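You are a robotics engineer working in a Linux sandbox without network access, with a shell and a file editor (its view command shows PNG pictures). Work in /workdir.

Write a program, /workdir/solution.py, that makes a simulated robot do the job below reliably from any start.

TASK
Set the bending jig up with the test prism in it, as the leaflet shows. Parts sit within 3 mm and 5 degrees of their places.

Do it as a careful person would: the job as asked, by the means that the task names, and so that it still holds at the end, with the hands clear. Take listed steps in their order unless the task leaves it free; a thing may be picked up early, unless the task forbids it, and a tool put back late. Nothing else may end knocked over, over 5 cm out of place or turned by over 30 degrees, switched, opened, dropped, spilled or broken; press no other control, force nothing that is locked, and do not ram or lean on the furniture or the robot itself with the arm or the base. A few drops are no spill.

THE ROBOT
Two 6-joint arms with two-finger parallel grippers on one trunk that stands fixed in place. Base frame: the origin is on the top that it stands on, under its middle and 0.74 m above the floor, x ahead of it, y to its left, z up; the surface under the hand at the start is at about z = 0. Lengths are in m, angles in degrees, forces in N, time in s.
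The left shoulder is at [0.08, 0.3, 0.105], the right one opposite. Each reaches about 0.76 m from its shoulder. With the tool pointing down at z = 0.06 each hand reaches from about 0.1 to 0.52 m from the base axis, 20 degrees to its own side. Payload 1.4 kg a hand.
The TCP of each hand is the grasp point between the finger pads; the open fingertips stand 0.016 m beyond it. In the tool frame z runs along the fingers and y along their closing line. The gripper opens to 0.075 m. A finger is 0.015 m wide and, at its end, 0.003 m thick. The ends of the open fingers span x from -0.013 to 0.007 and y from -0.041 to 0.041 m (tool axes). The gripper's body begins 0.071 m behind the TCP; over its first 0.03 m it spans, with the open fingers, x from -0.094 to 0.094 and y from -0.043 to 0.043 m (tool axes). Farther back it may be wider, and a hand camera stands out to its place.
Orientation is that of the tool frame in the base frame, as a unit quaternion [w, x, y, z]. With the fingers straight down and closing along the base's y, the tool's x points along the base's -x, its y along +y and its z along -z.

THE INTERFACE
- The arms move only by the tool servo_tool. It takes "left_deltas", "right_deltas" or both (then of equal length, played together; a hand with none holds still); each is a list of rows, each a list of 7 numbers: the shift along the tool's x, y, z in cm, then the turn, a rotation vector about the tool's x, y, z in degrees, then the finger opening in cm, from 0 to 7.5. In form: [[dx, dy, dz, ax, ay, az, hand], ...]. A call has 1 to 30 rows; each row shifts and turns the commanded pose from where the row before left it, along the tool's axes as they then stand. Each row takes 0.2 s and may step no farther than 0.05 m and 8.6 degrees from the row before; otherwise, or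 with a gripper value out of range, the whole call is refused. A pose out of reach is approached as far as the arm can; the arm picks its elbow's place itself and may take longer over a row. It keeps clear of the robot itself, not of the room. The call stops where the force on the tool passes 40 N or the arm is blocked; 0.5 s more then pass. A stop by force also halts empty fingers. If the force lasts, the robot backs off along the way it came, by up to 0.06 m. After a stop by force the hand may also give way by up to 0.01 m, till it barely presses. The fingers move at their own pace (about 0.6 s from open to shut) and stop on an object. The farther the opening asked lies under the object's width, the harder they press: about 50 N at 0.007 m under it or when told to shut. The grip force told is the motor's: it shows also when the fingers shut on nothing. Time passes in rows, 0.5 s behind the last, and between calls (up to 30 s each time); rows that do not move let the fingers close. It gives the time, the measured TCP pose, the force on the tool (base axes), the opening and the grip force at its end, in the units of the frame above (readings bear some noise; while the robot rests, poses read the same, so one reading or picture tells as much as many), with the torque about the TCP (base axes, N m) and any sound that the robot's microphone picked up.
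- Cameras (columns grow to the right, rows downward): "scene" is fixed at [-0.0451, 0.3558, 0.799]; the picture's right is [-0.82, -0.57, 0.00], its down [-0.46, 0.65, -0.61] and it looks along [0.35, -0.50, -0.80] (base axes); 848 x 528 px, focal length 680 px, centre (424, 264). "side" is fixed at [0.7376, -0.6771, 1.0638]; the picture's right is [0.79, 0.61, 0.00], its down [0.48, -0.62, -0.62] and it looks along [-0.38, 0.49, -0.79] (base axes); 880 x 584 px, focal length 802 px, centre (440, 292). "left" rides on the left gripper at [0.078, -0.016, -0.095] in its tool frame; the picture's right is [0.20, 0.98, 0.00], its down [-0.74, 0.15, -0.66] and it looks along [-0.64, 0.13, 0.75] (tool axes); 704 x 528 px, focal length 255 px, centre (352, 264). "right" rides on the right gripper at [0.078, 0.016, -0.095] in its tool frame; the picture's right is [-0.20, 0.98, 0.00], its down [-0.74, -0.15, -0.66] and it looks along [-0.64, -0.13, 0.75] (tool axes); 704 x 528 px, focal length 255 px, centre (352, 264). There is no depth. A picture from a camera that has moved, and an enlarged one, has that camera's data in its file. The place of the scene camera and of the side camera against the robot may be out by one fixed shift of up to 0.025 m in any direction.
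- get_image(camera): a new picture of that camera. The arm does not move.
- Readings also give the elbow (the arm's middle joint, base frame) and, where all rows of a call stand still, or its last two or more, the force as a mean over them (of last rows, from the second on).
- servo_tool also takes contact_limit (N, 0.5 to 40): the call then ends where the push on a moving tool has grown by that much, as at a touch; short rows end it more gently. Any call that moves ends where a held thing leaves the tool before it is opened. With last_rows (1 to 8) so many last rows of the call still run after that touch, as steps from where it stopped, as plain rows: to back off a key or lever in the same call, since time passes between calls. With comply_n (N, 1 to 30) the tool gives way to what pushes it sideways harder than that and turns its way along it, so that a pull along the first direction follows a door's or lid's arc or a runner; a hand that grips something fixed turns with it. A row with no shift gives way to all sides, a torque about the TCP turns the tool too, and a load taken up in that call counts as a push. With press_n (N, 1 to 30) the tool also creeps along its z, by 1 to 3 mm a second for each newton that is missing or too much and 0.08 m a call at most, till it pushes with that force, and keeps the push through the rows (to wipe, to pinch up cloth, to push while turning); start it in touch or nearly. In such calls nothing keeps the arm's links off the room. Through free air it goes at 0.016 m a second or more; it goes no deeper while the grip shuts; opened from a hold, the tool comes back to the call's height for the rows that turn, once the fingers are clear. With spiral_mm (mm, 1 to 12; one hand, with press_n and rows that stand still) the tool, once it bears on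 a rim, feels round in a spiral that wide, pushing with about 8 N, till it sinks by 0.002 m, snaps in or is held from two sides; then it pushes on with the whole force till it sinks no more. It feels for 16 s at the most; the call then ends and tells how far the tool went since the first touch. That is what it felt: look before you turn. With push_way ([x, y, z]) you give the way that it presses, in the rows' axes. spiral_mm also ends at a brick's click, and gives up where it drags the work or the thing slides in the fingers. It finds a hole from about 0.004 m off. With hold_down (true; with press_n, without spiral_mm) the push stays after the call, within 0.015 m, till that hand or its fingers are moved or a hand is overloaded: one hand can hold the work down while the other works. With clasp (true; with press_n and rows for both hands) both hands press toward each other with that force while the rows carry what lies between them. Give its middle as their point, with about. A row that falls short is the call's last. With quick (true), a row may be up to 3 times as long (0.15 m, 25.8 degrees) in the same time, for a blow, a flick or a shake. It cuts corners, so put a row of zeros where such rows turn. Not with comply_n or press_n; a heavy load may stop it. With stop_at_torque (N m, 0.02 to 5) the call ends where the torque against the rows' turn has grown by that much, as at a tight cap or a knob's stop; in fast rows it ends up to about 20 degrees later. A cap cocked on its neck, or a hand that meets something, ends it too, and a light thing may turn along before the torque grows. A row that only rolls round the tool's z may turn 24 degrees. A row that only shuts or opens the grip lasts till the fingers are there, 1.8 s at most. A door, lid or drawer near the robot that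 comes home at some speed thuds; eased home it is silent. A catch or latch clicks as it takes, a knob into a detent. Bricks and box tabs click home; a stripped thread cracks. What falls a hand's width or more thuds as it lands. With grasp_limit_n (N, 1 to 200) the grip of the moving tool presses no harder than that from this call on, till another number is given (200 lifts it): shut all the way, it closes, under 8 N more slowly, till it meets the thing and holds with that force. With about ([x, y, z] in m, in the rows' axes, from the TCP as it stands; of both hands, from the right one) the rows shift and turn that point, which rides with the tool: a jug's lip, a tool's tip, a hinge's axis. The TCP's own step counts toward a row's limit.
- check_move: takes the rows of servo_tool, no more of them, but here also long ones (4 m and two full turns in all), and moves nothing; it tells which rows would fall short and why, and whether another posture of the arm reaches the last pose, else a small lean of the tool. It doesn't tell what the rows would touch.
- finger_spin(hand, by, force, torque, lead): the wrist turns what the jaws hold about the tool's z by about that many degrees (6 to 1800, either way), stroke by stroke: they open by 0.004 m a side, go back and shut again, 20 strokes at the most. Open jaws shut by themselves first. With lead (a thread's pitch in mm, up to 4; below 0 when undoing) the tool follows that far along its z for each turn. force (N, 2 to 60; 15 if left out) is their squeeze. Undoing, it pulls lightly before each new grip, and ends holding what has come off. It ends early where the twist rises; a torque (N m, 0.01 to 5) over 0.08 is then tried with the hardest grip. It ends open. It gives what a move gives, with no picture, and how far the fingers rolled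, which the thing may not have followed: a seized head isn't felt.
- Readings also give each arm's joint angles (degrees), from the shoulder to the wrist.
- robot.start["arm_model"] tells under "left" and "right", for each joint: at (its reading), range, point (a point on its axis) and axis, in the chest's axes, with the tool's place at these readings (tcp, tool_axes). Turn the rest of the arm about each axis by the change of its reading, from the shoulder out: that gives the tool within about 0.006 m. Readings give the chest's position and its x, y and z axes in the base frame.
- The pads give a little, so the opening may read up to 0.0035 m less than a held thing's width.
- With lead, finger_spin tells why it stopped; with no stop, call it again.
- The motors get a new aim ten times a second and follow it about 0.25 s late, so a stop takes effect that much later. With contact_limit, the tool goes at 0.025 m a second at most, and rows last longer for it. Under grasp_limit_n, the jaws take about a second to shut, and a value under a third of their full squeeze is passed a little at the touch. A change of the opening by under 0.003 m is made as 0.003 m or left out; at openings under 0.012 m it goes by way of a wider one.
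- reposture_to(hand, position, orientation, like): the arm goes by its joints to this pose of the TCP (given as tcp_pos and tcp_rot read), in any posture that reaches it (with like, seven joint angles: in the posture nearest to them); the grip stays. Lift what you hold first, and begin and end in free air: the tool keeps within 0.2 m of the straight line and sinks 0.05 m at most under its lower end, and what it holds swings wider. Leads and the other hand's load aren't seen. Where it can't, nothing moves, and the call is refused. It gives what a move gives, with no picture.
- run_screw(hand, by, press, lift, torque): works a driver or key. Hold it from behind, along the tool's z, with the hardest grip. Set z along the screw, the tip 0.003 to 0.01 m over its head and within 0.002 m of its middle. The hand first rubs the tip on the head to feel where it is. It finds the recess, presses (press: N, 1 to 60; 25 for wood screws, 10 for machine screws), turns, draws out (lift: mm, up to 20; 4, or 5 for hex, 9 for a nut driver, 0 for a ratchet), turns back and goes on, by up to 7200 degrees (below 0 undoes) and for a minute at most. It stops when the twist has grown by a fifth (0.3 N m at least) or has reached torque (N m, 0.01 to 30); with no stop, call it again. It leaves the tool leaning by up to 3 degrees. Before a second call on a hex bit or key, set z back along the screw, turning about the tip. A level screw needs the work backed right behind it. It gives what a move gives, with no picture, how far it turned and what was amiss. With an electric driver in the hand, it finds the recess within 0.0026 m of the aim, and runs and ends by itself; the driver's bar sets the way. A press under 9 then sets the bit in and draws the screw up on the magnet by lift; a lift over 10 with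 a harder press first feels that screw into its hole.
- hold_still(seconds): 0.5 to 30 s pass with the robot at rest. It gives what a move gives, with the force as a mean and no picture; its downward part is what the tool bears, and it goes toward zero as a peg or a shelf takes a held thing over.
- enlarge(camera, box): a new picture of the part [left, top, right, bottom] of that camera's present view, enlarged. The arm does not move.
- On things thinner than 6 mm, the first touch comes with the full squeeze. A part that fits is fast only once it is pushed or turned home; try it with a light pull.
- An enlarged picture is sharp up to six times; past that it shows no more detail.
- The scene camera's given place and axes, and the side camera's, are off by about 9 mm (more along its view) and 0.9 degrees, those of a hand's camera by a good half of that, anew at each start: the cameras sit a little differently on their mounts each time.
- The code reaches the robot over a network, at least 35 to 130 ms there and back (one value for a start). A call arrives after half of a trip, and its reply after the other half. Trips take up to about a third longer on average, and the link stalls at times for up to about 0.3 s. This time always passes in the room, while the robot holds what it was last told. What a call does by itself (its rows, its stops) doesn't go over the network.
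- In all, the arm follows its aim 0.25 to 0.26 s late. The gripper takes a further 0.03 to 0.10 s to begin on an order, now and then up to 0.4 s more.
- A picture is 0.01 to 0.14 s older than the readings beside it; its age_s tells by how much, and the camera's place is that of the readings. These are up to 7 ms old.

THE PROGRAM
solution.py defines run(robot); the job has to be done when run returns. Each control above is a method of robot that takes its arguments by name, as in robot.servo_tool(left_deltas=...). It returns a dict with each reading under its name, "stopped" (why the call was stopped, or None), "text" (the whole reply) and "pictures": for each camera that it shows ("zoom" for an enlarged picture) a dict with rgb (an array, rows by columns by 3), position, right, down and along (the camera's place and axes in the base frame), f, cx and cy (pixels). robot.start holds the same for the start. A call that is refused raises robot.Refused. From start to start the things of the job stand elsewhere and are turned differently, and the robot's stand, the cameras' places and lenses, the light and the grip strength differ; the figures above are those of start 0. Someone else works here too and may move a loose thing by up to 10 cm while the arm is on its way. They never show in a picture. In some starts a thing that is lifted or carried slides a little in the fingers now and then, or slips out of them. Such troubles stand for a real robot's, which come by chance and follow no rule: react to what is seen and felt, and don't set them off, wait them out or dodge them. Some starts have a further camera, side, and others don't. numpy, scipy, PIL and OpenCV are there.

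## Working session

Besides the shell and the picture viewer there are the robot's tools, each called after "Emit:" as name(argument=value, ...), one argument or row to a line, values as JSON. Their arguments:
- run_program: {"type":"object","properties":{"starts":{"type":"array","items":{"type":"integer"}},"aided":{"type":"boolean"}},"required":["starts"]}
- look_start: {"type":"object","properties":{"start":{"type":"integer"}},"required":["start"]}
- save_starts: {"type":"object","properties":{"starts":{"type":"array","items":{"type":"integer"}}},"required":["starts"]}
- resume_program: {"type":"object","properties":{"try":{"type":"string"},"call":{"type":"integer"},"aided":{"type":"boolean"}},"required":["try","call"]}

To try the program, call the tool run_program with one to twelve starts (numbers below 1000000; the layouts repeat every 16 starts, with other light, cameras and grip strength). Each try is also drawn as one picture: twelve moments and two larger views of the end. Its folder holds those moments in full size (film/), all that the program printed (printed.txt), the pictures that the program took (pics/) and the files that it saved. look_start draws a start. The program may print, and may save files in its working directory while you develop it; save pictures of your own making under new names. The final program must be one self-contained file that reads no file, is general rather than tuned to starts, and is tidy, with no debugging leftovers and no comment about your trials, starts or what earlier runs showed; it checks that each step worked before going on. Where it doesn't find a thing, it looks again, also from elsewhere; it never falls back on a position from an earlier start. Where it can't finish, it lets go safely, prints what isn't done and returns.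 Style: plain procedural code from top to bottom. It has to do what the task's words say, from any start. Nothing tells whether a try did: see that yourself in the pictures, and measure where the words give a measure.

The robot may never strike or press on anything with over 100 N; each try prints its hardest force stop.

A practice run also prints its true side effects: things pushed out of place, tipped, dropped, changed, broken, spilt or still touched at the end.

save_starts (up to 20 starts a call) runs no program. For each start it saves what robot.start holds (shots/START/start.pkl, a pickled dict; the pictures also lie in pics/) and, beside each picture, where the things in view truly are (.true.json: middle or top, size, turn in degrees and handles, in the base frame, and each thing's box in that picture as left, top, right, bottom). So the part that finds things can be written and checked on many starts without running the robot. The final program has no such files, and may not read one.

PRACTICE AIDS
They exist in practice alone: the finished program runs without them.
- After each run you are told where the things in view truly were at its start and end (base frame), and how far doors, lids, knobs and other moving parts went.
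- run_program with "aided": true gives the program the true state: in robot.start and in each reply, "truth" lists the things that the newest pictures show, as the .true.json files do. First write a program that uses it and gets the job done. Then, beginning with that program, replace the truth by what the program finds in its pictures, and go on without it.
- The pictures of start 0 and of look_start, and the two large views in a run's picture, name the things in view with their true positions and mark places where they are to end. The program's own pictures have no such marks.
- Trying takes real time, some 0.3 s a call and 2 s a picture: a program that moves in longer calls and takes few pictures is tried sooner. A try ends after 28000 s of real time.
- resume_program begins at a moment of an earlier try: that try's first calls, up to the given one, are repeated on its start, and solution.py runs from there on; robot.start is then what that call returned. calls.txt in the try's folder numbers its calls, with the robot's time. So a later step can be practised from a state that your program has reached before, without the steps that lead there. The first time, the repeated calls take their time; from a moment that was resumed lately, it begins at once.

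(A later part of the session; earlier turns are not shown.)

```bash
cd /workdir; cat src/5_arm.py src/6_look.py
```

```text
# ---------------------------------------------------------------- moving the arms
# A link trails its command by the joint's friction and the gear's play, and sags by an amount that is
# learnt on the way. Moves end with the same run-up of all joints, so that they stick alike each time.

FRICTION = np.array([0.38, 0.63, 0.47, 0.38, 0.47, 0.44]) * DEG
RUN_UP = np.array([1.2, 1.8, 1.8, -1.6, 1.5, 1.3]) * DEG
GEAR_PLAY = np.array([0.13, 0.03, 0.02, 0.03, 0.07, 0.09]) * DEG
JOINT_SIGNS = {"left": np.array([-1, 1, 1, 1, -1, -1]), "right": np.ones(6)}
WIDE_OPEN = 75


def take_readings(reply):
    for hand, arm in arms.items():
        angles = (np.array(reply[hand + "_joint angles"])[[0, 1, 3, 4, 5, 6]] - [0, 0, 0, 0, 90, 0]) * DEG
        told = frame(R=Rotation.from_quat(np.roll(reply[hand + "_tcp_rot"], -1)).as_matrix())
        pose = blend(told, tool_pose(hand, angles * JOINT_SIGNS[hand]), 0.5)
        motors = joints_for(hand, frame(reply[hand + "_tcp_pos"], pose[:3, :3]))
        change = motors - arm.get("motors", motors)
        joints = np.clip(arm.get("joints", motors), motors - GEAR_PLAY, motors + GEAR_PLAY)
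        fade(SLOTS[hand][6:12], ARM_DOUBT[6:12], np.exp(-np.abs(change).max() / (25 * DEG)))
        arm.update(motors=motors, joints=joints, width=reply[hand + "_gripper_width"] / MM)


def forget_command(hand):
    arms[hand].update(command=arms[hand]["motors"], aim=arms[hand]["joints"], way=np.zeros(6), sag=np.zeros(6))


def follow(hand, path):
    """Leads the arm's links through these joint angles, one row each."""
    arm = arms[hand]
    aim, way, command = arm["aim"], arm["way"], arm["command"]
    needed = np.abs(np.array(path) - aim).max(0) > 0.3 * DEG
    rows = []
    for joints in path:
        moving = needed & (((joints - aim) * way > 0) | (np.abs(joints - aim) > 0.15 * DEG))
        way, aim = np.where(moving, np.sign(joints - aim), way), np.where(moving, joints, aim)
        before = tool_pose(hand, command)
        command = np.where(moving, np.clip(aim + arm["sag"] + way * FRICTION, LOWEST - DEG, HIGHEST + DEG), command)
        step = inverse(before) @ tool_pose(hand, command)
        rows.append([*(step[:3, 3] * 100), *(turn_vector(step[:3, :3]) / DEG), arm["opening"] / 10])
    for first in range(0, len(rows), 30):
        try:
            reply = rig["robot"].servo_tool(**{hand + "_deltas": np.array(rows[first:first + 30]).tolist()})
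            take_readings(reply)
            trouble = reply["stopped"]
            if "out of reach" in reply["text"]:
                arm["adrift"] = True
                trouble = trouble or needed.any() and "its way is out of reach"
        except rig["robot"].Refused as refusal:
            trouble = str(refusal)
        if trouble:
            forget_command(hand)
            raise Mishap(f"the {hand} arm was stopped: {trouble}")
    arm.update(command=command, aim=aim, way=way)


def learn_sag(hand, gain=0.8):
    """To be called after a move through free air; a command that the robot has cut short is taken up anew."""
    arm = arms[hand]
    if arm.pop("adrift", False):
        forget_command(hand)
    elif np.abs(arm["aim"] - arm["joints"]).max() > 9 * DEG:
        forget_command(hand)
        raise Mishap(f"the {hand} arm did not get to its place")
    arm["sag"] = arm["sag"] + gain * (arm["aim"] - arm["joints"])


def eased(count):
    shares = np.linspace(0, 1, count + 1)[1:]
    return shares ** 2 * (3 - 2 * shares)


def paced(hand, joints_at, step):
    """Rows along a way, given as joint angles for shares from 0 to 1, that start and end gently."""
    poses = [tool_pose(hand, joints_at(share)) for share in np.linspace(0, 1, 13)]
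    pace = 12 * np.max([gap(A, B) for A, B in zip(poses, poses[1:])], 0) / [step, 160 * DEG * step]
    return [joints_at(share) for share in eased(int(1.5 * pace.max()) + 2)]


def swing_through(hand, corners, gain=0.8):
    """Turns the joints from one set of angles to the next, and runs up to the last."""
    start = corners[-1] - RUN_UP
    corners = [arms[hand]["aim"], *corners[:-1], start]
    path = [joints for a, b in zip(corners, corners[1:]) if np.abs(a - b).max() > 0.1 * DEG
            for joints in paced(hand, lambda share: a + share * (b - a), 36 * MM)]
    follow(hand, path + [start + share * RUN_UP for share in (0, *eased(5))])
    arms[hand]["joints"] = arms[hand]["motors"] - np.sign(RUN_UP) * GEAR_PLAY
    learn_sag(hand, gain)


def line_up(hand, goal, points, tolerance):
    """Brings the tool to a pose close by, till some points in its frame stand right as seen from above."""
    joints = joints_to(hand, goal)
    if joint_room(joints) < 0:
        raise Mishap(f"the {hand} arm can't reach that far")
    for gain in (0.7, 0.5, 0.5, 0.4, 0.4):
        miss = moved(true_tool(hand), points) - moved(goal, points)
        if np.linalg.norm(miss[:, :2], axis=1).max() < tolerance and -3.5 * MM < miss[:, 2].mean() < 7 * MM:
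            return
        swing_through(hand, [joints], gain)


def shift_height(hand, change, step=12 * MM):
    """Moves the tool straight up or down, by at most `step` in a row."""
    start = true_tool(hand, arms[hand]["aim"])
    path = paced(hand, lambda share: joints_to(hand, raised(start, share * change)), step)
    follow(hand, [np.clip(joints, LOWEST, HIGHEST) for joints in path])


def held_up(hand):
    """How far the tool stays above its aim."""
    return true_tool(hand)[2, 3] - true_tool(hand, arms[hand]["aim"])[2, 3]


def set_fingers(hand, opening):
    arms[hand]["opening"] = opening
    follow(hand, [arms[hand]["aim"]] * 3)


# ---------------------------------------------------------------- looking

MOUNTS = {"left": frame((0.078, -0.016, -0.0945), turn(np.array([-34.31, -27.97, 74.7]) * DEG)),
          "right": frame((0.078, 0.016, -0.095), turn(np.array([-29.48, -36.21, 96.83]) * DEG))}
SEARCH_STEP = {"base": 5, "board": 5, "leaflet": 9, "prism": 4, "crosshead": 4, "pad": 3, "roller": 3, "column": 3}
# The ways in which each thing can rest on the table, the usual one first.
RESTS = {"leaflet": [spun(2, -90)], "base": [np.eye(4)], "board": [np.eye(4)], "prism": [shifted(0, 0, 20)],
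         "roller": [shifted(0, 0, 5) @ spun(0, 90)], "column": [shifted(0, 0, 7) @ spun(0, 90)],
         "crosshead": [shifted(0, 0, z) @ spun(0, tilt) for z, tilt in ((0, 0), (15.5, 90), (39, 180))],
         "pad": [shifted(0, 0, z) @ spun(0, tilt) for z, tilt in ((0, 0), (17, 90), (5.5, 43), (22, 180))]}
TABLE_MIDDLE, TABLE_REACH = np.array([0.36, 0, 0]), (0.32, 0.58)
BACK_OF_TABLE = np.array([0.68, 0, 0]), (0.2, 0.35)
NEARBY = (0.14, 0.14)
FOUND = 0.5


def least_score(name):
    """The score from which a thing on the table counts as seen; bright steel stands out little there."""
    return 0.4 if kind(name) in RODS else FOUND


def links_model(hand):
    """A rough shape of an arm as it stands."""
    model = empty_model()
    pan, shoulder = arms[hand]["joints"][:2]
    elbow = ROOT[hand] + about(2, pan) @ [0.02 + UPPER_ARM * np.sin(shoulder), 0, UPPER_ARM * np.cos(shoulder)]
    wrist = moved(true_tool(hand), -WRIST_TO_TCP) + WRIST_LINK * UP
    cube = np.array(list(product((-40, 40), repeat=3)))
    for a, b in ((ROOT[hand], elbow), (elbow, wrist)):
        add_hull(model, np.vstack([a / MM + cube, b / MM + cube]))
    return model


def as_picture(shot, camera):
    u, _, v = np.linalg.svd(np.stack([shot["right"], shot["down"], shot["along"]], 1))
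    picture = {key: shot[key] for key in ("rgb", "f", "cx", "cy")}
    picture.update(camera=camera, given=frame(shot["position"], u @ v))
    if camera in HANDS:
        picture.update(joints=arms[camera]["joints"], fingers=finger_model(round(arms[camera]["width"])))
    else:
        picture["arms"] = [body for hand in HANDS for body in (
            (links_model(hand), np.eye(4)), (hand_model(WIDE_OPEN), true_tool(hand)))]
    return picture


def shoot(camera, focus=None):
    """A new picture, enlarged to show the points of the world in `focus` if that is given."""
    if focus is not None:
        lens = rig["robot"].start["pictures"][camera]
        size = np.array(lens["rgb"].shape[1::-1])
        spots = np.clip(pixels(lens, moved(inverse(camera_pose(as_picture(lens, camera))), focus)), 0, size)
        half = size * np.clip((np.ptp(spots, axis=0) / size).max() + 0.08, 0.3 if camera in HANDS else 0.2, 1) / 2
        if half[0] < 0.42 * size[0]:
            middle = np.clip((spots.min(0) + spots.max(0)) / 2, half, size - half)
            box = np.round([*(middle - half), *(middle + half)]).astype(int).tolist()
            return as_picture(rig["robot"].enlarge(camera=camera, box=box)["pictures"]["zoom"], camera)
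    return as_picture(rig["robot"].get_image(camera=camera)["pictures"][camera], camera)


def screens_for(picture, names):
    """All that may hide the named things, in the camera's frame."""
    back = inverse(camera_pose(picture))
    screens = [(model, back @ pose) for model, pose in obstacles(names) + picture.get("arms", [])]
    if picture["camera"] in HANDS:
        screens.append((picture["fingers"], inverse(arms[picture["camera"]]["mount"])))
    return screens


def best_fit(picture, model, expected, doubt, screens, starts, enough=0.6):
    """Fits a model from one start after the other, till one does well."""
    best = None
    for start in starts:
        result = fit(picture, model, expected, doubt, screens, start, (4, 2.5, 1.5, 0.8, 0.5))
        if best is None or worth(result) > worth(best):
            best = result
        if best["score"] > enough:
            break
    return fit(picture, model, expected, doubt, screens, best["pose"], (0.5, 0.3))


def scattered(model, expected, doubt, count):
    """The expected pose, and others such as the doubt allows."""
    draws = np.random.default_rng(0).normal(size=(count, 6)) * np.linspace(0, 1.5, count)[:, None] ** 0.5
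    return (twisted(expected, change, model["middle"]) for change in draws @ np.linalg.cholesky(doubt).T)


def doubt_about(local, pivot, shifts, turns):
    """The doubt of a pose that may be out by so many mm and degrees along the axes it is given in."""
    R = local[:3, :3].T
    slopes = np.block([[R, R @ np.cross(moved(local, pivot), np.eye(3))], [0 * R, R]])
    return (slopes * np.concatenate([np.array(shifts) * MM, np.array(turns) * DEG]) ** 2) @ slopes.T


def calibrate_camera(hand):
    """Finds how the hand's camera sits by looking at the fingers."""
    picture = shoot(hand, moved(true_tool(hand), MM * np.array(list(product((-30, 8), (-52, 52), (-20, 18))))))
    model, expected = picture["fingers"], inverse(MOUNTS[hand])
    doubt = doubt_about(expected, model["middle"], (5, 5, 5), (0.35, 0.35, 0.35))
    result = best_fit(picture, model, expected, doubt, [], scattered(model, expected, doubt, 14), 0.75)
    if result["score"] > FOUND:
        arms[hand]["mount"] = inverse(result["pose"])
    return result["score"] > FOUND


def merit_of(name, picture, result, screens):
    """How surely a fit shows the thing: by its edges, its surface and the share of it that is in view."""
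    if kind(name) in RODS:
        surface = 1.7 * gloss_match(picture, model_of(name), result["pose"], screens)
    else:
        surface = 0.45 + 0.8 * colour_match(picture, camera_pose(picture), model_of(name), result["pose"], screens)
    return worth(result) * min(1, surface)


def is_ruled_out(name, place):
    """Whether a part has been given up twice at this place since it was last in a hand."""
    return sum(np.linalg.norm(place - other) < 15 * MM for other in last_places.get(name, [])) > 1


def candidates(name, picture, rests, centre, reach):
    """Places at the centre's height where the picture may show a thing, the best first, each with its merit."""
    model, camera, screens = model_of(name), camera_pose(picture), screens_for(picture, [name])
    back = inverse(camera)
    others = obstacles([name, "leaflet"] + [other for other in things if things[other]["on"] in (name, *HANDS)])
    entries = []
    for pose in search(picture, camera, screens, model, rests, centre, reach, SEARCH_STEP[kind(name)] * MM):
        if clearance([(model, pose)], others) > -15 * MM and not is_ruled_out(name, moved(pose, model["middle"])):
            doubt = doubt_about(frame(R=pose[:3, :3]), np.zeros(3), (8, 8, 10), (2, 2, 6))
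            result = fit(picture, model, back @ pose, doubt, screens, back @ pose, (4, 2.5, 1.5, 1))
            merit = merit_of(name, picture, result, screens)
            entries.append({"merit": merit, "pose": pose, "seen": result["pose"], "picture": picture})
    return sorted(entries, key=lambda entry: -entry["merit"])


def better(first, second):
    """The second of two fits only where it does clearly better."""
    return second if worth(second) > worth(first) + 0.035 else first


def sight(name, picture, starts=None, least_share=0.0):
    """Looks for a thing on the table about where it is expected, and learns from it."""
    riders = ["prism"] if name == "base" and is_fitted("prism") else []
    model = {**model_of(name), "riders": [(model_of(other), things[other]["local"]) for other in riders]}
    screens = screens_for(picture, [name, *riders])
    expected, _, doubt = expectation(name, picture, belief["mean"])
    if visible_edges(picture, model, expected, screens)[2] < least_share:
        return False
    result = best_fit(picture, model, expected, doubt, screens, starts or [expected])
    blur = np.sqrt(np.trace(doubt[:3, :3]))
    if not starts and (result["score"] < 0.62 or blur > 6 * MM):
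        pose = pose_of(name)
        rests = [spun(2, yaw) @ frame((0, 0, pose[2, 3]), pose[:3, :3]) for yaw in (-10, -5, 0, 5, 10)]
        near = candidates(name, picture, rests, pose[:3, 3] * [1, 1, 0], (2 * blur + 12 * MM,) * 2)
        starts = [entry["seen"] for entry in near[:2]]
    doubt = doubt + 100 * MODEL_DOUBT
    result = better(result, best_fit(picture, model, expected, doubt, screens, starts or [result["pose"]], 1))
    change = twist(expected, result["pose"], model["middle"])
    if result["score"] < least_score(name) or result["count"] < 50 or change @ np.linalg.solve(doubt, change) > 50:
        return False
    learn(name, picture, result)
    return True


def adopt(name, entry):
    """Takes a candidate for the thing's new place, if it stands a closer look."""
    before = things.get(name), belief["mean"].copy(), belief["doubt"].copy()
    put_on_table(name, entry["pose"])
    if sight(name, entry["picture"], [entry["seen"]]):
        return True
    things[name], belief["mean"], belief["doubt"] = before
    if not things[name]:
        del things[name]
    return False


def turned(spot, rest, turns):
    return [spot @ spun(2, yaw) @ rest for yaw in turns]


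def yaws_of(name, rest, step):
    """The turns on the table at which a thing looks different in this rest."""
    level = abs(rest[2, 2]) > 0.9999
    span = {"board": 360, "pad": 1 if level else 360, "crosshead": 180 if level else 360}.get(kind(name), 180)
    return range(-44, 45, 4) if name == "leaflet" else range(-(span // 2), span - span // 2, step)


def turned_rests(name, count=1):
    """The first so many of a thing's rests, each turned in all the ways that look different."""
    before = frame(R=pose_of(name)[:3, :3]) if name in things else np.eye(4)
    return [pose for rest in RESTS[kind(name)][:count]
            for pose in turned(before, rest, yaws_of(name, rest, 20 if name == "pad" else 6))]


def seek(name, picture, rests, centre, reach):
    """Searches a part of the table for a thing, and checks the likely places in enlarged pictures."""
    model, checked = model_of(name), []
    for entry in candidates(name, picture, rests, centre * [1, 1, 0], reach)[:4]:
        place = moved(entry["pose"], model["middle"])
        if entry["merit"] < 0.65 * least_score(name) or any(np.linalg.norm(place - other) < 15 * MM for other in checked):
            continue
        checked.append(place)
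        if entry["merit"] < 0.68 or len(rests) > 60 or kind(name) == "pad":
            close = shoot(picture["camera"], box_around(place, model["radius"] + 15 * MM))
            entry = max([{"merit": 0}] + candidates(name, close, rests, entry["pose"][:3, 3] * [1, 1, 0], (0.025, 0.025)),
                        key=lambda other: other["merit"])
        if entry["merit"] > least_score(name) and adopt(name, entry):
            return True
    return False


def sight_or_seek(name, picture):
    """Looks for the base or the board where it is expected, and else as far round as it may have been moved."""
    return sight(name, picture) or seek(name, shoot(picture["camera"]), turned_rests(name), pose_of(name)[:3, 3], NEARBY)


def refit(name, picture, shifts, turns, tries, enough=0.7):
    """Fits a thing that may be out by so many mm and degrees along the axes of what it rides on."""
    model, local = model_of(name), things[name]["local"]
    expected = inverse(camera_pose(picture)) @ pose_of(name)
    pivot = model["middle"] - (0 if things[name]["on"] in HANDS else local[:3, :3].T @ moved(local, model["middle"]))
    doubt = doubt_about(local, pivot, shifts, turns)
    result = best_fit(picture, model, expected, doubt, screens_for(picture, [name]),
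                      scattered(model, expected, doubt, tries), enough)
    return {**result, "local": local @ inverse(expected) @ result["pose"]}


def accept(name, result, least=FOUND):
    if result["score"] > least and result["count"] >= 20:
        things[name].update(local=result["local"], seen=True)
    return things[name]["local"] is result["local"]


def measure(name, picture, least=FOUND):
    """Measures how a part sits in its holder or seat."""
    return accept(name, refit(name, picture, (1.8, 1.8, 1.2), (2.5, 2.5, 2.5), 12), least)


def measure_held(name, picture):
    """Measures how a part sits in the fingers; it may have slid or swung between them.

    One that its seat all but hides counts as unmoved, unless it shows up clearly elsewhere.
    """
    best = refit(name, picture, (3, 0.4, 3), (0.6, 4, 0.6), 4)
    sunk = best["share"] < 0.35
    for _ in range(3):
        wide = refit(name, picture, (7, 0.4, 9), (0.6, 12, 0.6), 40, 1)
        if better(best, wide) is best or sunk and worth(wide) < 0.73:
            break
        best = wide
        accept(name, best)
    return accept(name, best) or sunk


def box_around(point, half):
    return point + half * np.array(list(product((-1, 1), repeat=3)))
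```

```bash
cd /workdir; cat src/7_plan.py; cat dev/hooks.py; cat dev/g.sh dev/inj.sh dev/drop2.py dev/res.sh
```

```text
# ---------------------------------------------------------------- planning

def spins(step):
    return [spun(2, angle) for angle in range(0, 360, step)]


def grasps(width, opening, heights, depths, tilts, offsets=(0,), cost=0, roll=0, across=-1):
    """Tool poses in a part's frame, with the width gripped, the opening to come with, and a cost.

    The pads meet the part at a height and an offset from its origin, so far beyond the TCP (depth) and along
    the tool's x (across).
    """
    return [{"width": width, "opening": opening, "cost": cost + abs(offset) / 25, "firm": True,
             "grasp": shifted(offset, 0, height) @ spun(1, -tilt) @ frame(R=DOWN) @ spun(2, roll)
             @ shifted(-across, 0, -depth)}
            for offset, height, depth, tilt in product(offsets, heights, depths, tilts)]


def makeshift(place, entries):
    """Grasps that are moved to another place on the part, and serve only to turn it on the table."""
    return [{**entry, "grasp": place @ entry["grasp"], "firm": False} for entry in entries]


# The dearer grasps are for rods that lie on a flat or close beside something, and for parts that have
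# toppled. A pad that has turned over is first stood on its rim, and turned the rest of the way with a second
# hold. A crosshead on its side is righted by its boss; to get at that, it may first be turned round as it lies.
GRASPS = {"roller": grasps(10, 24, (0, 5), (10.5, 12.5), range(70, 141, 10))
          + grasps(10, 18, (-10, 0, 10), (13,), range(70, 121, 10), cost=2)
          + grasps(10, 22, (-24, 24), (13,), range(70, 111, 10), cost=2.5)
          + grasps(64, 75, (0,), (12.5,), (90,), cost=3, roll=90, across=4),
          "column": grasps(14, 40, (24, 36), (9, 12), range(0, 71, 10))
          + grasps(14, 28, (10, 24, 38), (13.5,), range(50, 111, 10), cost=1),
          "prism": grasps(40, 64, (-2,), (9,), range(-30, 41, 5)),
          "crosshead": grasps(31, 56, (21,), (9,), range(-30, 46, 5), (0, 24))
          + makeshift(spun(2, 90), grasps(29, 35, (36.5,), (10,), (-48, -42), cost=2, across=-5))
          + [entry for side in (90, -90) for entry in makeshift(
              shifted(0, 0, 19.5) @ spun(0, side), grasps(39, 52, (0,), (10.5,), range(-20, 41, 10), cost=8))],
          "pad": grasps(34, 58, (15,), (9,), range(-50, 71, 10))
          + grasps(34, 58, (12,), (13,), (45, 50, 143), cost=1)}
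ROD_TURNS = [flip @ spin for flip in (np.eye(4), spun(0, 180)) for spin in spins(10)]
# For each kind of part, in mm: the slack allowed in taking it, how far above its seat it comes free and is
# safely guided, and how far the soft arm may aim below it to press it home. Then its main axis, and the
# turns that leave it as it is.
PARTS = {"roller": {"slack": 2, "entry": 18, "guided": 7, "press": 7, "axis": 2, "turns": ROD_TURNS},
         "column": {"slack": 4, "entry": 22, "guided": 6, "press": 7, "axis": 2, "turns": ROD_TURNS},
         "prism": {"slack": 5, "entry": 12, "guided": 4, "press": 7, "axis": 0,
                   "turns": [spun(0, roll) @ spin for roll in range(0, 360, 90) for spin in spins(180)]},
         "crosshead": {"slack": 4, "entry": 48, "guided": 7, "press": 6, "axis": 0, "turns": spins(180)},
         "pad": {"slack": 2.5, "entry": 9, "guided": 6, "press": 3.5, "axis": 2, "turns": spins(10)}}
SPOTS = [frame((x, y, 0)) for x, y in product(np.arange(0.17, 0.54, 0.045), np.arange(-0.36, 0.37, 0.045))]
FAR = 30 * MM
SLIDE = 18 * MM
PARKED = np.array([-15, 90, 78, 0]) * DEG
# The room to be left in the joints and round the hand, when a grasp is chosen and when it is a given.
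WIDE_MARGINS, NARROW_MARGINS = (3 * DEG, 0.8 * MM), (1.5 * DEG, -1 * MM)


def distance_to(model, points):
    points = points[((points > model["low"] - FAR) & (points < model["high"] + FAR)).all(1)]
    if not len(points):
        return np.inf
    return np.maximum.reduceat(points @ model["planes"][:, :3].T + model["planes"][:, 3], model["first_planes"], 1).min()


def clearance(bodies, others):
    """The least gap between some (model, pose) pairs and others, up to FAR; below 0 where they overlap."""
    least = FAR
    for (a, A), (b, B) in product(bodies, others):
        if np.linalg.norm(moved(A, a["middle"]) - moved(B, b["middle"])) < a["radius"] + b["radius"] + FAR:
            T = inverse(B) @ A
            spare = 10 * MM if b is MODELS["leaflet"] else 0
            least = min(least, distance_to(b, moved(T, a["probes"])) - spare,
                        distance_to(a, moved(inverse(T), b["probes"])) - spare)
    return least


def lowest(bodies):
    return min(moved(pose, model["corners"])[:, 2].min() for model, pose in bodies)


def height_to_clear(name, pose, tool):
    """How far the tool must rise for its fingertips to be well above a part."""
    top = moved(pose, model_of(name)["corners"])[:, 2].max()
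    return max(top - moved(tool, 16 * MM * UP)[2] + 12 * MM, 25 * MM)


def height_to_free(name):
    """How far a part must rise to be well out of its seat or holder."""
    return max(PARTS[kind(name)]["entry"] + 12, 32) * MM


def strain(hand, tool, rise, least_room):
    """How awkward it is for the arm to hold the tool so, and so much higher; infinite if it can't."""
    joints = joints_to(hand, tool)
    room = joint_room(joints)
    if room > least_room:
        room = min(room, joint_room(joints_to(hand, raised(tool, rise))))
    if room < least_room:
        return np.inf
    return ((np.arccos(min(-tool[2, 2], 1)) / (40 * DEG)) ** 2 + max(0, 1.25 - room / (8 * DEG)) ** 2
            + 0.3 * (joints[5] / (100 * DEG)) ** 2 + max(0, 2 - joints[2] / (25 * DEG)) ** 2)


def wear(name, hand, tool):
    """The cost of coming back to a tool pose that has been tried for a part, so that other ways get their turn."""
    gaps = [gap(tool, pose) for other, pose in tried_poses.get(name, []) if other == hand]
    return 0.4 * sum(distance < 20 * MM and angle < 8 * DEG for distance, angle in gaps)


def release_opening(width):
    return min(width + 12, WIDE_OPEN)


def best_turn(name, pose, hold, opening, bound, margins):
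    """The cheapest of a part's like poses at which it can be taken or left with this hold, and the cost."""
    least_room, least_gap = margins
    options = []
    for like in PARTS[kind(name)]["turns"]:
        tool = pose @ like @ hold["grasp"]
        if tool[2, 2] < -0.3:
            rise = max(height_to_clear(name, pose, tool), height_to_free(name))
            cost = strain(hold["hand"], tool, rise, least_room)
            if cost < bound:
                options.append((cost + wear(name, hold["hand"], tool), rise, pose @ like))
    best, others = (bound, None), obstacles([name])
    for cost, rise, like in sorted(options, key=lambda option: option[0]):
        if cost >= best[0]:
            break
        room, tool = FAR, like @ hold["grasp"]
        for height in (0, rise / 3, rise):
            body = [(hand_model(opening), raised(tool, height))]
            room = min(room, lowest(body), clearance(body, others + [(model_of(name), pose)])) if room > least_gap else room
        cost += max(0, 1.6 - room / (2.5 * MM)) ** 2
        if room > least_gap and cost < best[0] and clearance([(hand_model(hold["width"]), tool)], others) > least_gap / 2:
            best = cost, like
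    return best


def all_holds(name, firm=True):
    return [{**grasp, "hand": hand} for grasp in GRASPS[kind(name)] for hand in HANDS if grasp["firm"] == firm]


def best_hold(name, holds, take=None, put=None, margins=WIDE_MARGINS):
    """The cheapest of some holds to take a part at one pose and put it at another, or None."""
    best = {"cost": 14.0}
    for hold in holds:
        plan = dict(hold)
        for step, pose, opening in (("put", put, release_opening(hold["width"])), ("take", take, hold["opening"])):
            if pose is not None:
                more, plan[step] = best_turn(name, pose, hold, opening, best["cost"] - plan["cost"], margins)
                if plan[step] is None:
                    break
                plan["cost"] += more
        else:
            best = plan
    return best if "hand" in best else None


def plan_take(name, goals):
    """How to take a part, if possible so that the same hold brings it to one of the goals; or None."""
    pose = pose_of(name)
    plans = chain((best_hold(name, all_holds(name), pose, goal) for goal in goals),
                  (best_hold(name, all_holds(name, firm), pose, margins=margins)
                   for firm, margins in product((True, False), (WIDE_MARGINS, NARROW_MARGINS))))
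    return next(filter(None, plans), None)


def plan_put(hand, name, goal):
    """How the hand can put a part at a goal, as it holds it now, or None."""
    hold = {"hand": hand, "grasp": inverse(things[name]["local"]), "width": arms[hand]["grip"], "opening": 0, "cost": 0}
    return best_hold(name, [hold], put=goal, margins=NARROW_MARGINS)


def plan_lay_aside(hand, name, goals):
    """Where on the table to leave a held part, if possible so that a hand can take it on to one of the goals.

    It is left in its usual rest; if the hold doesn't allow that, in its second, or else as it hangs in the fingers.
    """
    onward = [(goal, [hold for hold in all_holds(name) if best_hold(name, [hold], put=goal)]) for goal in goals]
    others, near = obstacles([name]), (pose_of(name)[:3, 3] + goals[0][:3, 3]) / 2
    hanging, fingers = frame(R=pose_of(name)[:3, :3]), hand_model(release_opening(arms[hand]["grip"]))
    depth = lowest([(model_of(name), hanging), (fingers, hanging @ inverse(things[name]["local"]))])
    for rest in RESTS[kind(name)][:2] + [raised(hanging, MM - depth)]:
        options = []
        for spot in sorted(SPOTS, key=lambda spot: np.linalg.norm(spot[:3, 3] - near)):
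            for pose in turned(spot, rest, yaws_of(name, rest, 30)):
                plan = clearance([(model_of(name), pose)], others) > 25 * MM and plan_put(hand, name, pose)
                if plan:
                    sequels = filter(None, (best_hold(name, holds, pose, goal) for goal, holds in onward))
                    options.append((plan["cost"] + next(sequels, {"cost": 100})["cost"], plan["put"]))
            if any(cost < 2 + len(options) / 15 for cost, _ in options):
                break
        if options:
            return min(options, key=lambda option: option[0])[1]
        onward.append((None, all_holds(name, firm=False)))
    raise Mishap(f"there is no free spot for the {name}")


def tilted(hand, tool, degrees):
    """The tool with its fingers tilted away from the arm's foot."""
    outward = unit((tool[:3, 3] - ROOT[hand]) * [1, 1, 0])
    return frame(tool[:3, 3], turn(np.cross(outward, UP) * degrees * DEG) @ tool[:3, :3])


def lifted(hand, tool, height):
    """Joint angles for the tool so much higher, and tilted as far as the wrist needs; or None."""
    for tilt in range(0, 61, 3):
        joints = joints_to(hand, tilted(hand, raised(tool, height), tilt))
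        if joint_room(joints) > 0.5 * DEG:
            return joints
    return None


def hand_bodies(hand, tool, slide=0.0):
    """The hand and what it holds; the latter also as it would hang after sliding down so far."""
    return ([(hand_model(round(max(arms[hand]["width"], arms[hand]["opening"]))), tool)]
            + [(model_of(name), raised(tool @ things[name]["local"], -drop)) for name in held_by(hand) for drop in {0, slide}])


def travel(hand, goal):
    """Takes the tool to a pose by the lowest free way: up, across and down, if need be with the arm drawn in.

    Lifting doesn't get it away from tall things, so there it keeps about the room that its ends leave.
    """
    tall = obstacles([name for name in things if name != "leaflet"])
    low = obstacles(held_by(hand) + ["leaflet"])[1:]
    tools, floor = (true_tool(hand), goal), 50 * MM if held_by(hand) else 135 * MM
    tall_spare = min(14 * MM, *(clearance(hand_bodies(hand, tool), tall) - 8 * MM for tool in tools))

    def is_free(corners, spare=14 * MM, floor=floor, slide=0.0):
        for a, b in zip(corners, corners[1:]):
            for share in np.linspace(0, 1, int(np.abs(b - a).max() / (2.5 * DEG)) + 2):
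                bodies = hand_bodies(hand, true_tool(hand, a + share * (b - a)), slide)
                if lowest(bodies) < floor - slide or clearance(bodies, low) < spare or clearance(bodies, tall) < tall_spare:
                    return False
        return True

    ends = []
    for tool in tools:
        spare = min(clearance(hand_bodies(hand, tool), low), 8 * MM) - 2 * MM
        tops = [(height, lifted(hand, tool, height * MM)) for height in (0, 15, 35, 60, 90, 120, 160, 200)]
        ends.append([(height, top) for height, top in tops
                     if top is not None and is_free([top, top]) and is_free([joints_to(hand, tool), top], spare, -1)])
    ways = sorted(product(*ends), key=lambda pair: pair[0][0] + pair[1][0])
    for slide, drawn_in, ((_, a), (height, b)) in product((SLIDE, 0), (False, True), ways):
        corners = [a, np.array([(a[0] + b[0]) / 2, *PARKED, (a[5] + b[5]) / 2]), b] if drawn_in else [a, b]
        if is_free(corners, slide=slide):
            swing_through(hand, corners + [joints_to(hand, goal)] * bool(height))
            return
    raise Mishap(f"there is no free way for the {hand} arm")


def park_pose(hand):
    return true_tool(hand, np.array([np.pi / 2 if hand == "left" else -np.pi / 2, *PARKED, 0]))


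def park(hand):
    if gap(true_tool(hand), park_pose(hand))[0] > 30 * MM:
        travel(hand, park_pose(hand))


def turn_to(hand):
    """Gets the other arm out of this one's way."""
    park(HANDS[hand == "left"])


def view_pose(hand, point, roll=0):
    """A free pose from which the hand's camera looks down on a point, and its cost."""
    best, others = (np.inf, None), obstacles()
    for tilt, spin in product(range(10, 56, 15), (0, 30, -30, 60, -60)):
        pan = np.arctan2(*(point - ROOT[hand])[1::-1])
        tool = tilted(hand, frame(point, about(2, pan + (roll + spin) * DEG) @ DOWN), tilt)
        tool = tool @ frame((0, 0, (0.175 - point[2]) / tool[2, 2]))
        cost = strain(hand, tool, 0, WIDE_MARGINS[0]) + abs(spin) / 30
        if cost < best[0] and clearance(hand_bodies(hand, tool), others) > 20 * MM:
            best = cost, tool
    return best


def view(point, hands=HANDS, roll=0):
    """A picture of a point's surroundings by the hand that gets there more easily, or None."""
    hand = min(hands, key=lambda hand: np.linalg.norm(point - ROOT[hand]))
    tool = view_pose(hand, point, roll)[1]
    if tool is None:
        return None
    turn_to(hand)
    travel(hand, tool)
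    return shoot(hand)




# ======== development hooks
import time as _time, pickle as _pickle, traceback as _tb
np.set_printoptions(precision=2, suppress=True, linewidth=200)
_D = {"n": 0, "calls": 0, "t": 0, "pics": [], "t0": _time.time()}
_LOG = open("log.txt", "w") if __name__ != "__main__" else None
def _log(*a): print(f"[{_D['calls']} {_D['t']:.0f}s]", *a, flush=True, file=_LOG)
def _wrap(name, after=None, before=None):
    f = globals()[name]
    def g(*a, **k):
        if before: before(*a, **k)
        r = f(*a, **k)
        if after: after(r, *a, **k)
        return r
    globals()[name] = g
class _Robot:
    def __init__(s, r): s.r = r; s.start = r.start; s.Refused = r.Refused
    def __getattr__(s, n):
        def f(**k):
            _D["calls"] += 1
            r = getattr(s.r, n)(**k); _D["t"] = r.get("t", _D["t"]); _D["reply"] = r
            if r.get("truth"): _D["truth"] = r["truth"]
            if r.get("stopped"): _log("STOPPED", r["stopped"])
            for l in r["text"].splitlines():
                if "sound" in l.lower() or "heard" in l.lower() or "short" in l.lower(): _log("TEXT", l[:200])
            return r
        return f
def _pic(p, *a, **k):
    _D["n"] += 1; p["n"] = _D["n"]; p["marks"] = []
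    q = {k: v for k, v in p.items() if k in ("f", "cx", "cy", "camera", "given", "joints", "n", "marks")}
    q["state"] = dict(call=_D["calls"], things={n: dict(t) for n, t in things.items()}, belief={k: v.copy() for k, v in belief.items()}, arms={h: dict(a) for h, a in arms.items()}, truth=_D.get("truth"))
    q["rgb"] = cv2.imencode(".jpg", p["rgb"], [cv2.IMWRITE_JPEG_QUALITY, 97, cv2.IMWRITE_JPEG_SAMPLING_FACTOR, cv2.IMWRITE_JPEG_SAMPLING_FACTOR_444])[1]
    _D["pics"].append(q)
_wrap("shoot", _pic)
def _kind(model): return next((k for k, m in MODELS.items() if m["points"] is model["points"]), "fingers")
def _bf(r, picture, model, expected, doubt, screens, starts, *a):
    c = twist(expected, r["pose"], model["middle"])
    _log(f"  fit #{picture.get('n')} {picture['camera']} f{picture['f']:.0f} {_kind(model)} s={r['score']:.2f} sh={r['share']:.2f} chi={c @ np.linalg.solve(doubt, c):.0f}", (c[:3] / MM).round(1), (c[3:] / DEG).round(1))
    if "marks" in picture: picture["marks"].append((_kind(model), r["score"], pixels(picture, moved(r["pose"], visible_edges(picture, model, r["pose"], screens)[0])).astype(np.float32)))
_wrap("best_fit", _bf)
_wrap("candidates", lambda r, name, picture, *a: _log(f"  cand #{picture.get('n')} {picture['camera']} {name}", [(round(float(e["merit"]), 2), (e["pose"][:3, 3] / MM).round().astype(int).tolist()) for e in r[:3]]))
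def _bh(r, name, holds, take=None, put=None, margins=None):
    import sys
    if "plan_take" in (sys._getframe(2).f_code.co_name, sys._getframe(3).f_code.co_name) or sys._getframe(3).f_code.co_name == "put":
        _log("PLAN", name, r and (r["hand"], round(float(r["cost"]), 2), *[(joints_to(r["hand"], r[k] @ r["grasp"]) / DEG).round().astype(int).tolist() for k in ("take", "put") if k in r], (inverse(r["grasp"])[:3, 3] / MM).round().tolist(), r["opening"]))
_wrap("best_hold", _bh)
_wrap("plan_lay_aside", lambda r, hand, name, *a: _log("ASIDE", name, (r[:3, 3] / MM).round()))
def _gl(tag):
    def f(r, hand, *a):
        T = true_tool(hand); goal = true_tool(hand, arms[hand]["aim"]); rep = _D["reply"]
        _log(f"  {tag} {hand[0]} z={goal[2,3]/MM:.0f} err", ((T[:3, 3] - goal[:3, 3]) / MM).round(1), f"{gap(T, goal)[1]/DEG:.1f}", "F", np.round(rep[hand + "_contact_force"]), f"w={arms[hand]['width']:.1f}", "sag", (arms[hand]["sag"] / DEG).round(1))
    return f
_wrap("shift_height", _gl("shift"))
_wrap("swing_through", _gl("swing"))
_wrap("lose", lambda r, name: _log("LOST", name, (last_places[name][-1] / MM).round()))
def _found(r, name):
    T = pose_of(name); _log("FOUND", name, things[name]["on"], (T[:3, 3] / MM).round(), "z", T[:3, 2].round(2), "#", _D["n"])
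_wrap("find", _found)
_wrap("survey", lambda r: (_log("SURVEY", {n: (pose_of(n)[:2, 3] / MM).round().astype(int).tolist() for n in things if things[n]["on"] == "table"}), _log("ARMS", *[f"{(belief['mean'][SLOTS[h]][:6]/DEG).round(1)} {(belief['mean'][SLOTS[h]][12:15]/MM).round()}" for h in HANDS])))
def _la(r, hand, name):
    if things[name]["on"] == support_of(name):
        L = things[name]["local"]; S = min(SEATS[kind(name)], key=lambda S: gap(S, L)[0]); k = PARTS[kind(name)]["axis"]
        if name == "pad": _log("CHECK xh", ((things["crosshead"]["local"] @ L)[:3, 3] / MM - [0, 0, 111]).round(1), (things["crosshead"]["local"][:3, 3] / MM - [0, 0, 80]).round(1))
        _log("CHECK", name, ((L[:3, 3] - S[:3, 3]) / MM).round(1), f"{np.arccos(min(1, abs(L[:3, k] @ S[:3, k]))) / DEG:.1f}")
_wrap("look_at", _la)
_wrap("set_fingers", lambda r, hand, o: _log("  fingers", hand, o, arms[hand]["width"], _D["reply"][hand + "_finger_force"]))
def _seat(r, hand, name, on, seat):
    D = r @ inverse(seat); _log("  SEAT", name, ((r[:3, 3] - seat[:3, 3]) / MM).round(1), (turn_vector(D[:3, :3]) / DEG).round(1))
_wrap("look_at_seat", _seat)
_Mishap_init = Mishap.__init__
Mishap.__init__ = lambda s, m: (_log("MISHAP", m), Exception.__init__(s, m))[1]
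_run = run
def run(robot):
    try:
        _run(_Robot(robot))
    except Exception:
        print(_tb.format_exc())
    _log("END real", round(_time.time() - _D["t0"]), "cpu", round(_time.process_time()), "MB", __import__("resource").getrusage(0).ru_maxrss // 1024)
    _pickle.dump((_D["pics"], None), open("data.pkl", "wb"))
#!/bin/sh
# dev/g.sh RUN [from-call to-call] : events only, or everything within calls
f=$(ls -d /workdir/runs/$1* | sort|head -1)/log.txt
if [ -z "$2" ]; then grep -E "STOP|ARMS|INJ|TRUE|SURVEY|MISH|TEXT|LOST|FOUND|ASIDE|CHECK|Trace|Error|END|jig is" $f | cut -c1-150
else awk -v a=$2 -v b=$3 '{n=substr($1,2)+0} n>=a && n<=b' $f | sed 's/ sag .*//' | cut -c1-${W:-150}; fi
#!/bin/sh
# dev/inj.sh COUNT [pool] : builds a solution with injected drops
cd /workdir; ./build.sh; echo "_COUNT = $1; _POOL = ${2:-ORDER}" >> solution.py; cat dev/drop2.py >> solution.py


# ======== injected drops on the way
import os as _os
_rng = np.random.default_rng([int(_time.time() * 1000) % 100000, _os.getpid()])
_todo = {n: int(_rng.uniform(6, 40)) for n in _rng.choice(_POOL, _COUNT, replace=False)}
_follow = follow
def follow(hand, path):
    import sys
    name = next(iter(held_by(hand)), None)
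    if name in _todo and arms[hand]["opening"] == 0 and sys._getframe(2).f_code.co_name in ("take", "travel"):
        k = _todo[name]
        if k < len(path):
            del _todo[name]
            robot = rig["robot"]; grip = arms[hand]["grip"]
            class R:
                def __getattr__(s, n): return getattr(robot, n)
                def servo_tool(s, **kw):
                    rows = kw[hand + "_deltas"]
                    if len(rows) < 30 or k + 3 == 30:
                        for row in rows[-3:]: row[6] = min(75, grip + 6) / 10
                    return robot.servo_tool(**kw)
            rig["robot"] = R()
            try: _follow(hand, path[:k + 3])
            finally: rig["robot"] = robot
            arms[hand]["opening"] = min(75, grip + 6); _follow(hand, [arms[hand]["aim"]] * 2)
            _log("INJECT", name, (pose_of(name)[:3, 3] / MM).round())
            arms[hand]["opening"] = 0; _follow(hand, [arms[hand]["aim"]] * 3)
            forget_command(hand)
            raise Mishap("injected drop of " + name)
        _todo[name] -= len(path)
    return _follow(hand, path)
#!/bin/sh
# dev/res.sh RUN PIC : builds a resuming solution and prints the call number
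cd /workdir; ./build.sh; echo "_FROM = ('$1', $2)" >> solution.py; cat dev/resume.py >> solution.py
python3 -c "
import pickle
P,_=pickle.load(open('runs/$1/data.pkl','rb')); c=[p for p in P if p['n']==$2][0]['state']['call']; print('call',c)
print([l for l in open('runs/$1/calls.txt').read().splitlines() if l.split()[0].strip(':.')==str(c)][0][:150])"
```

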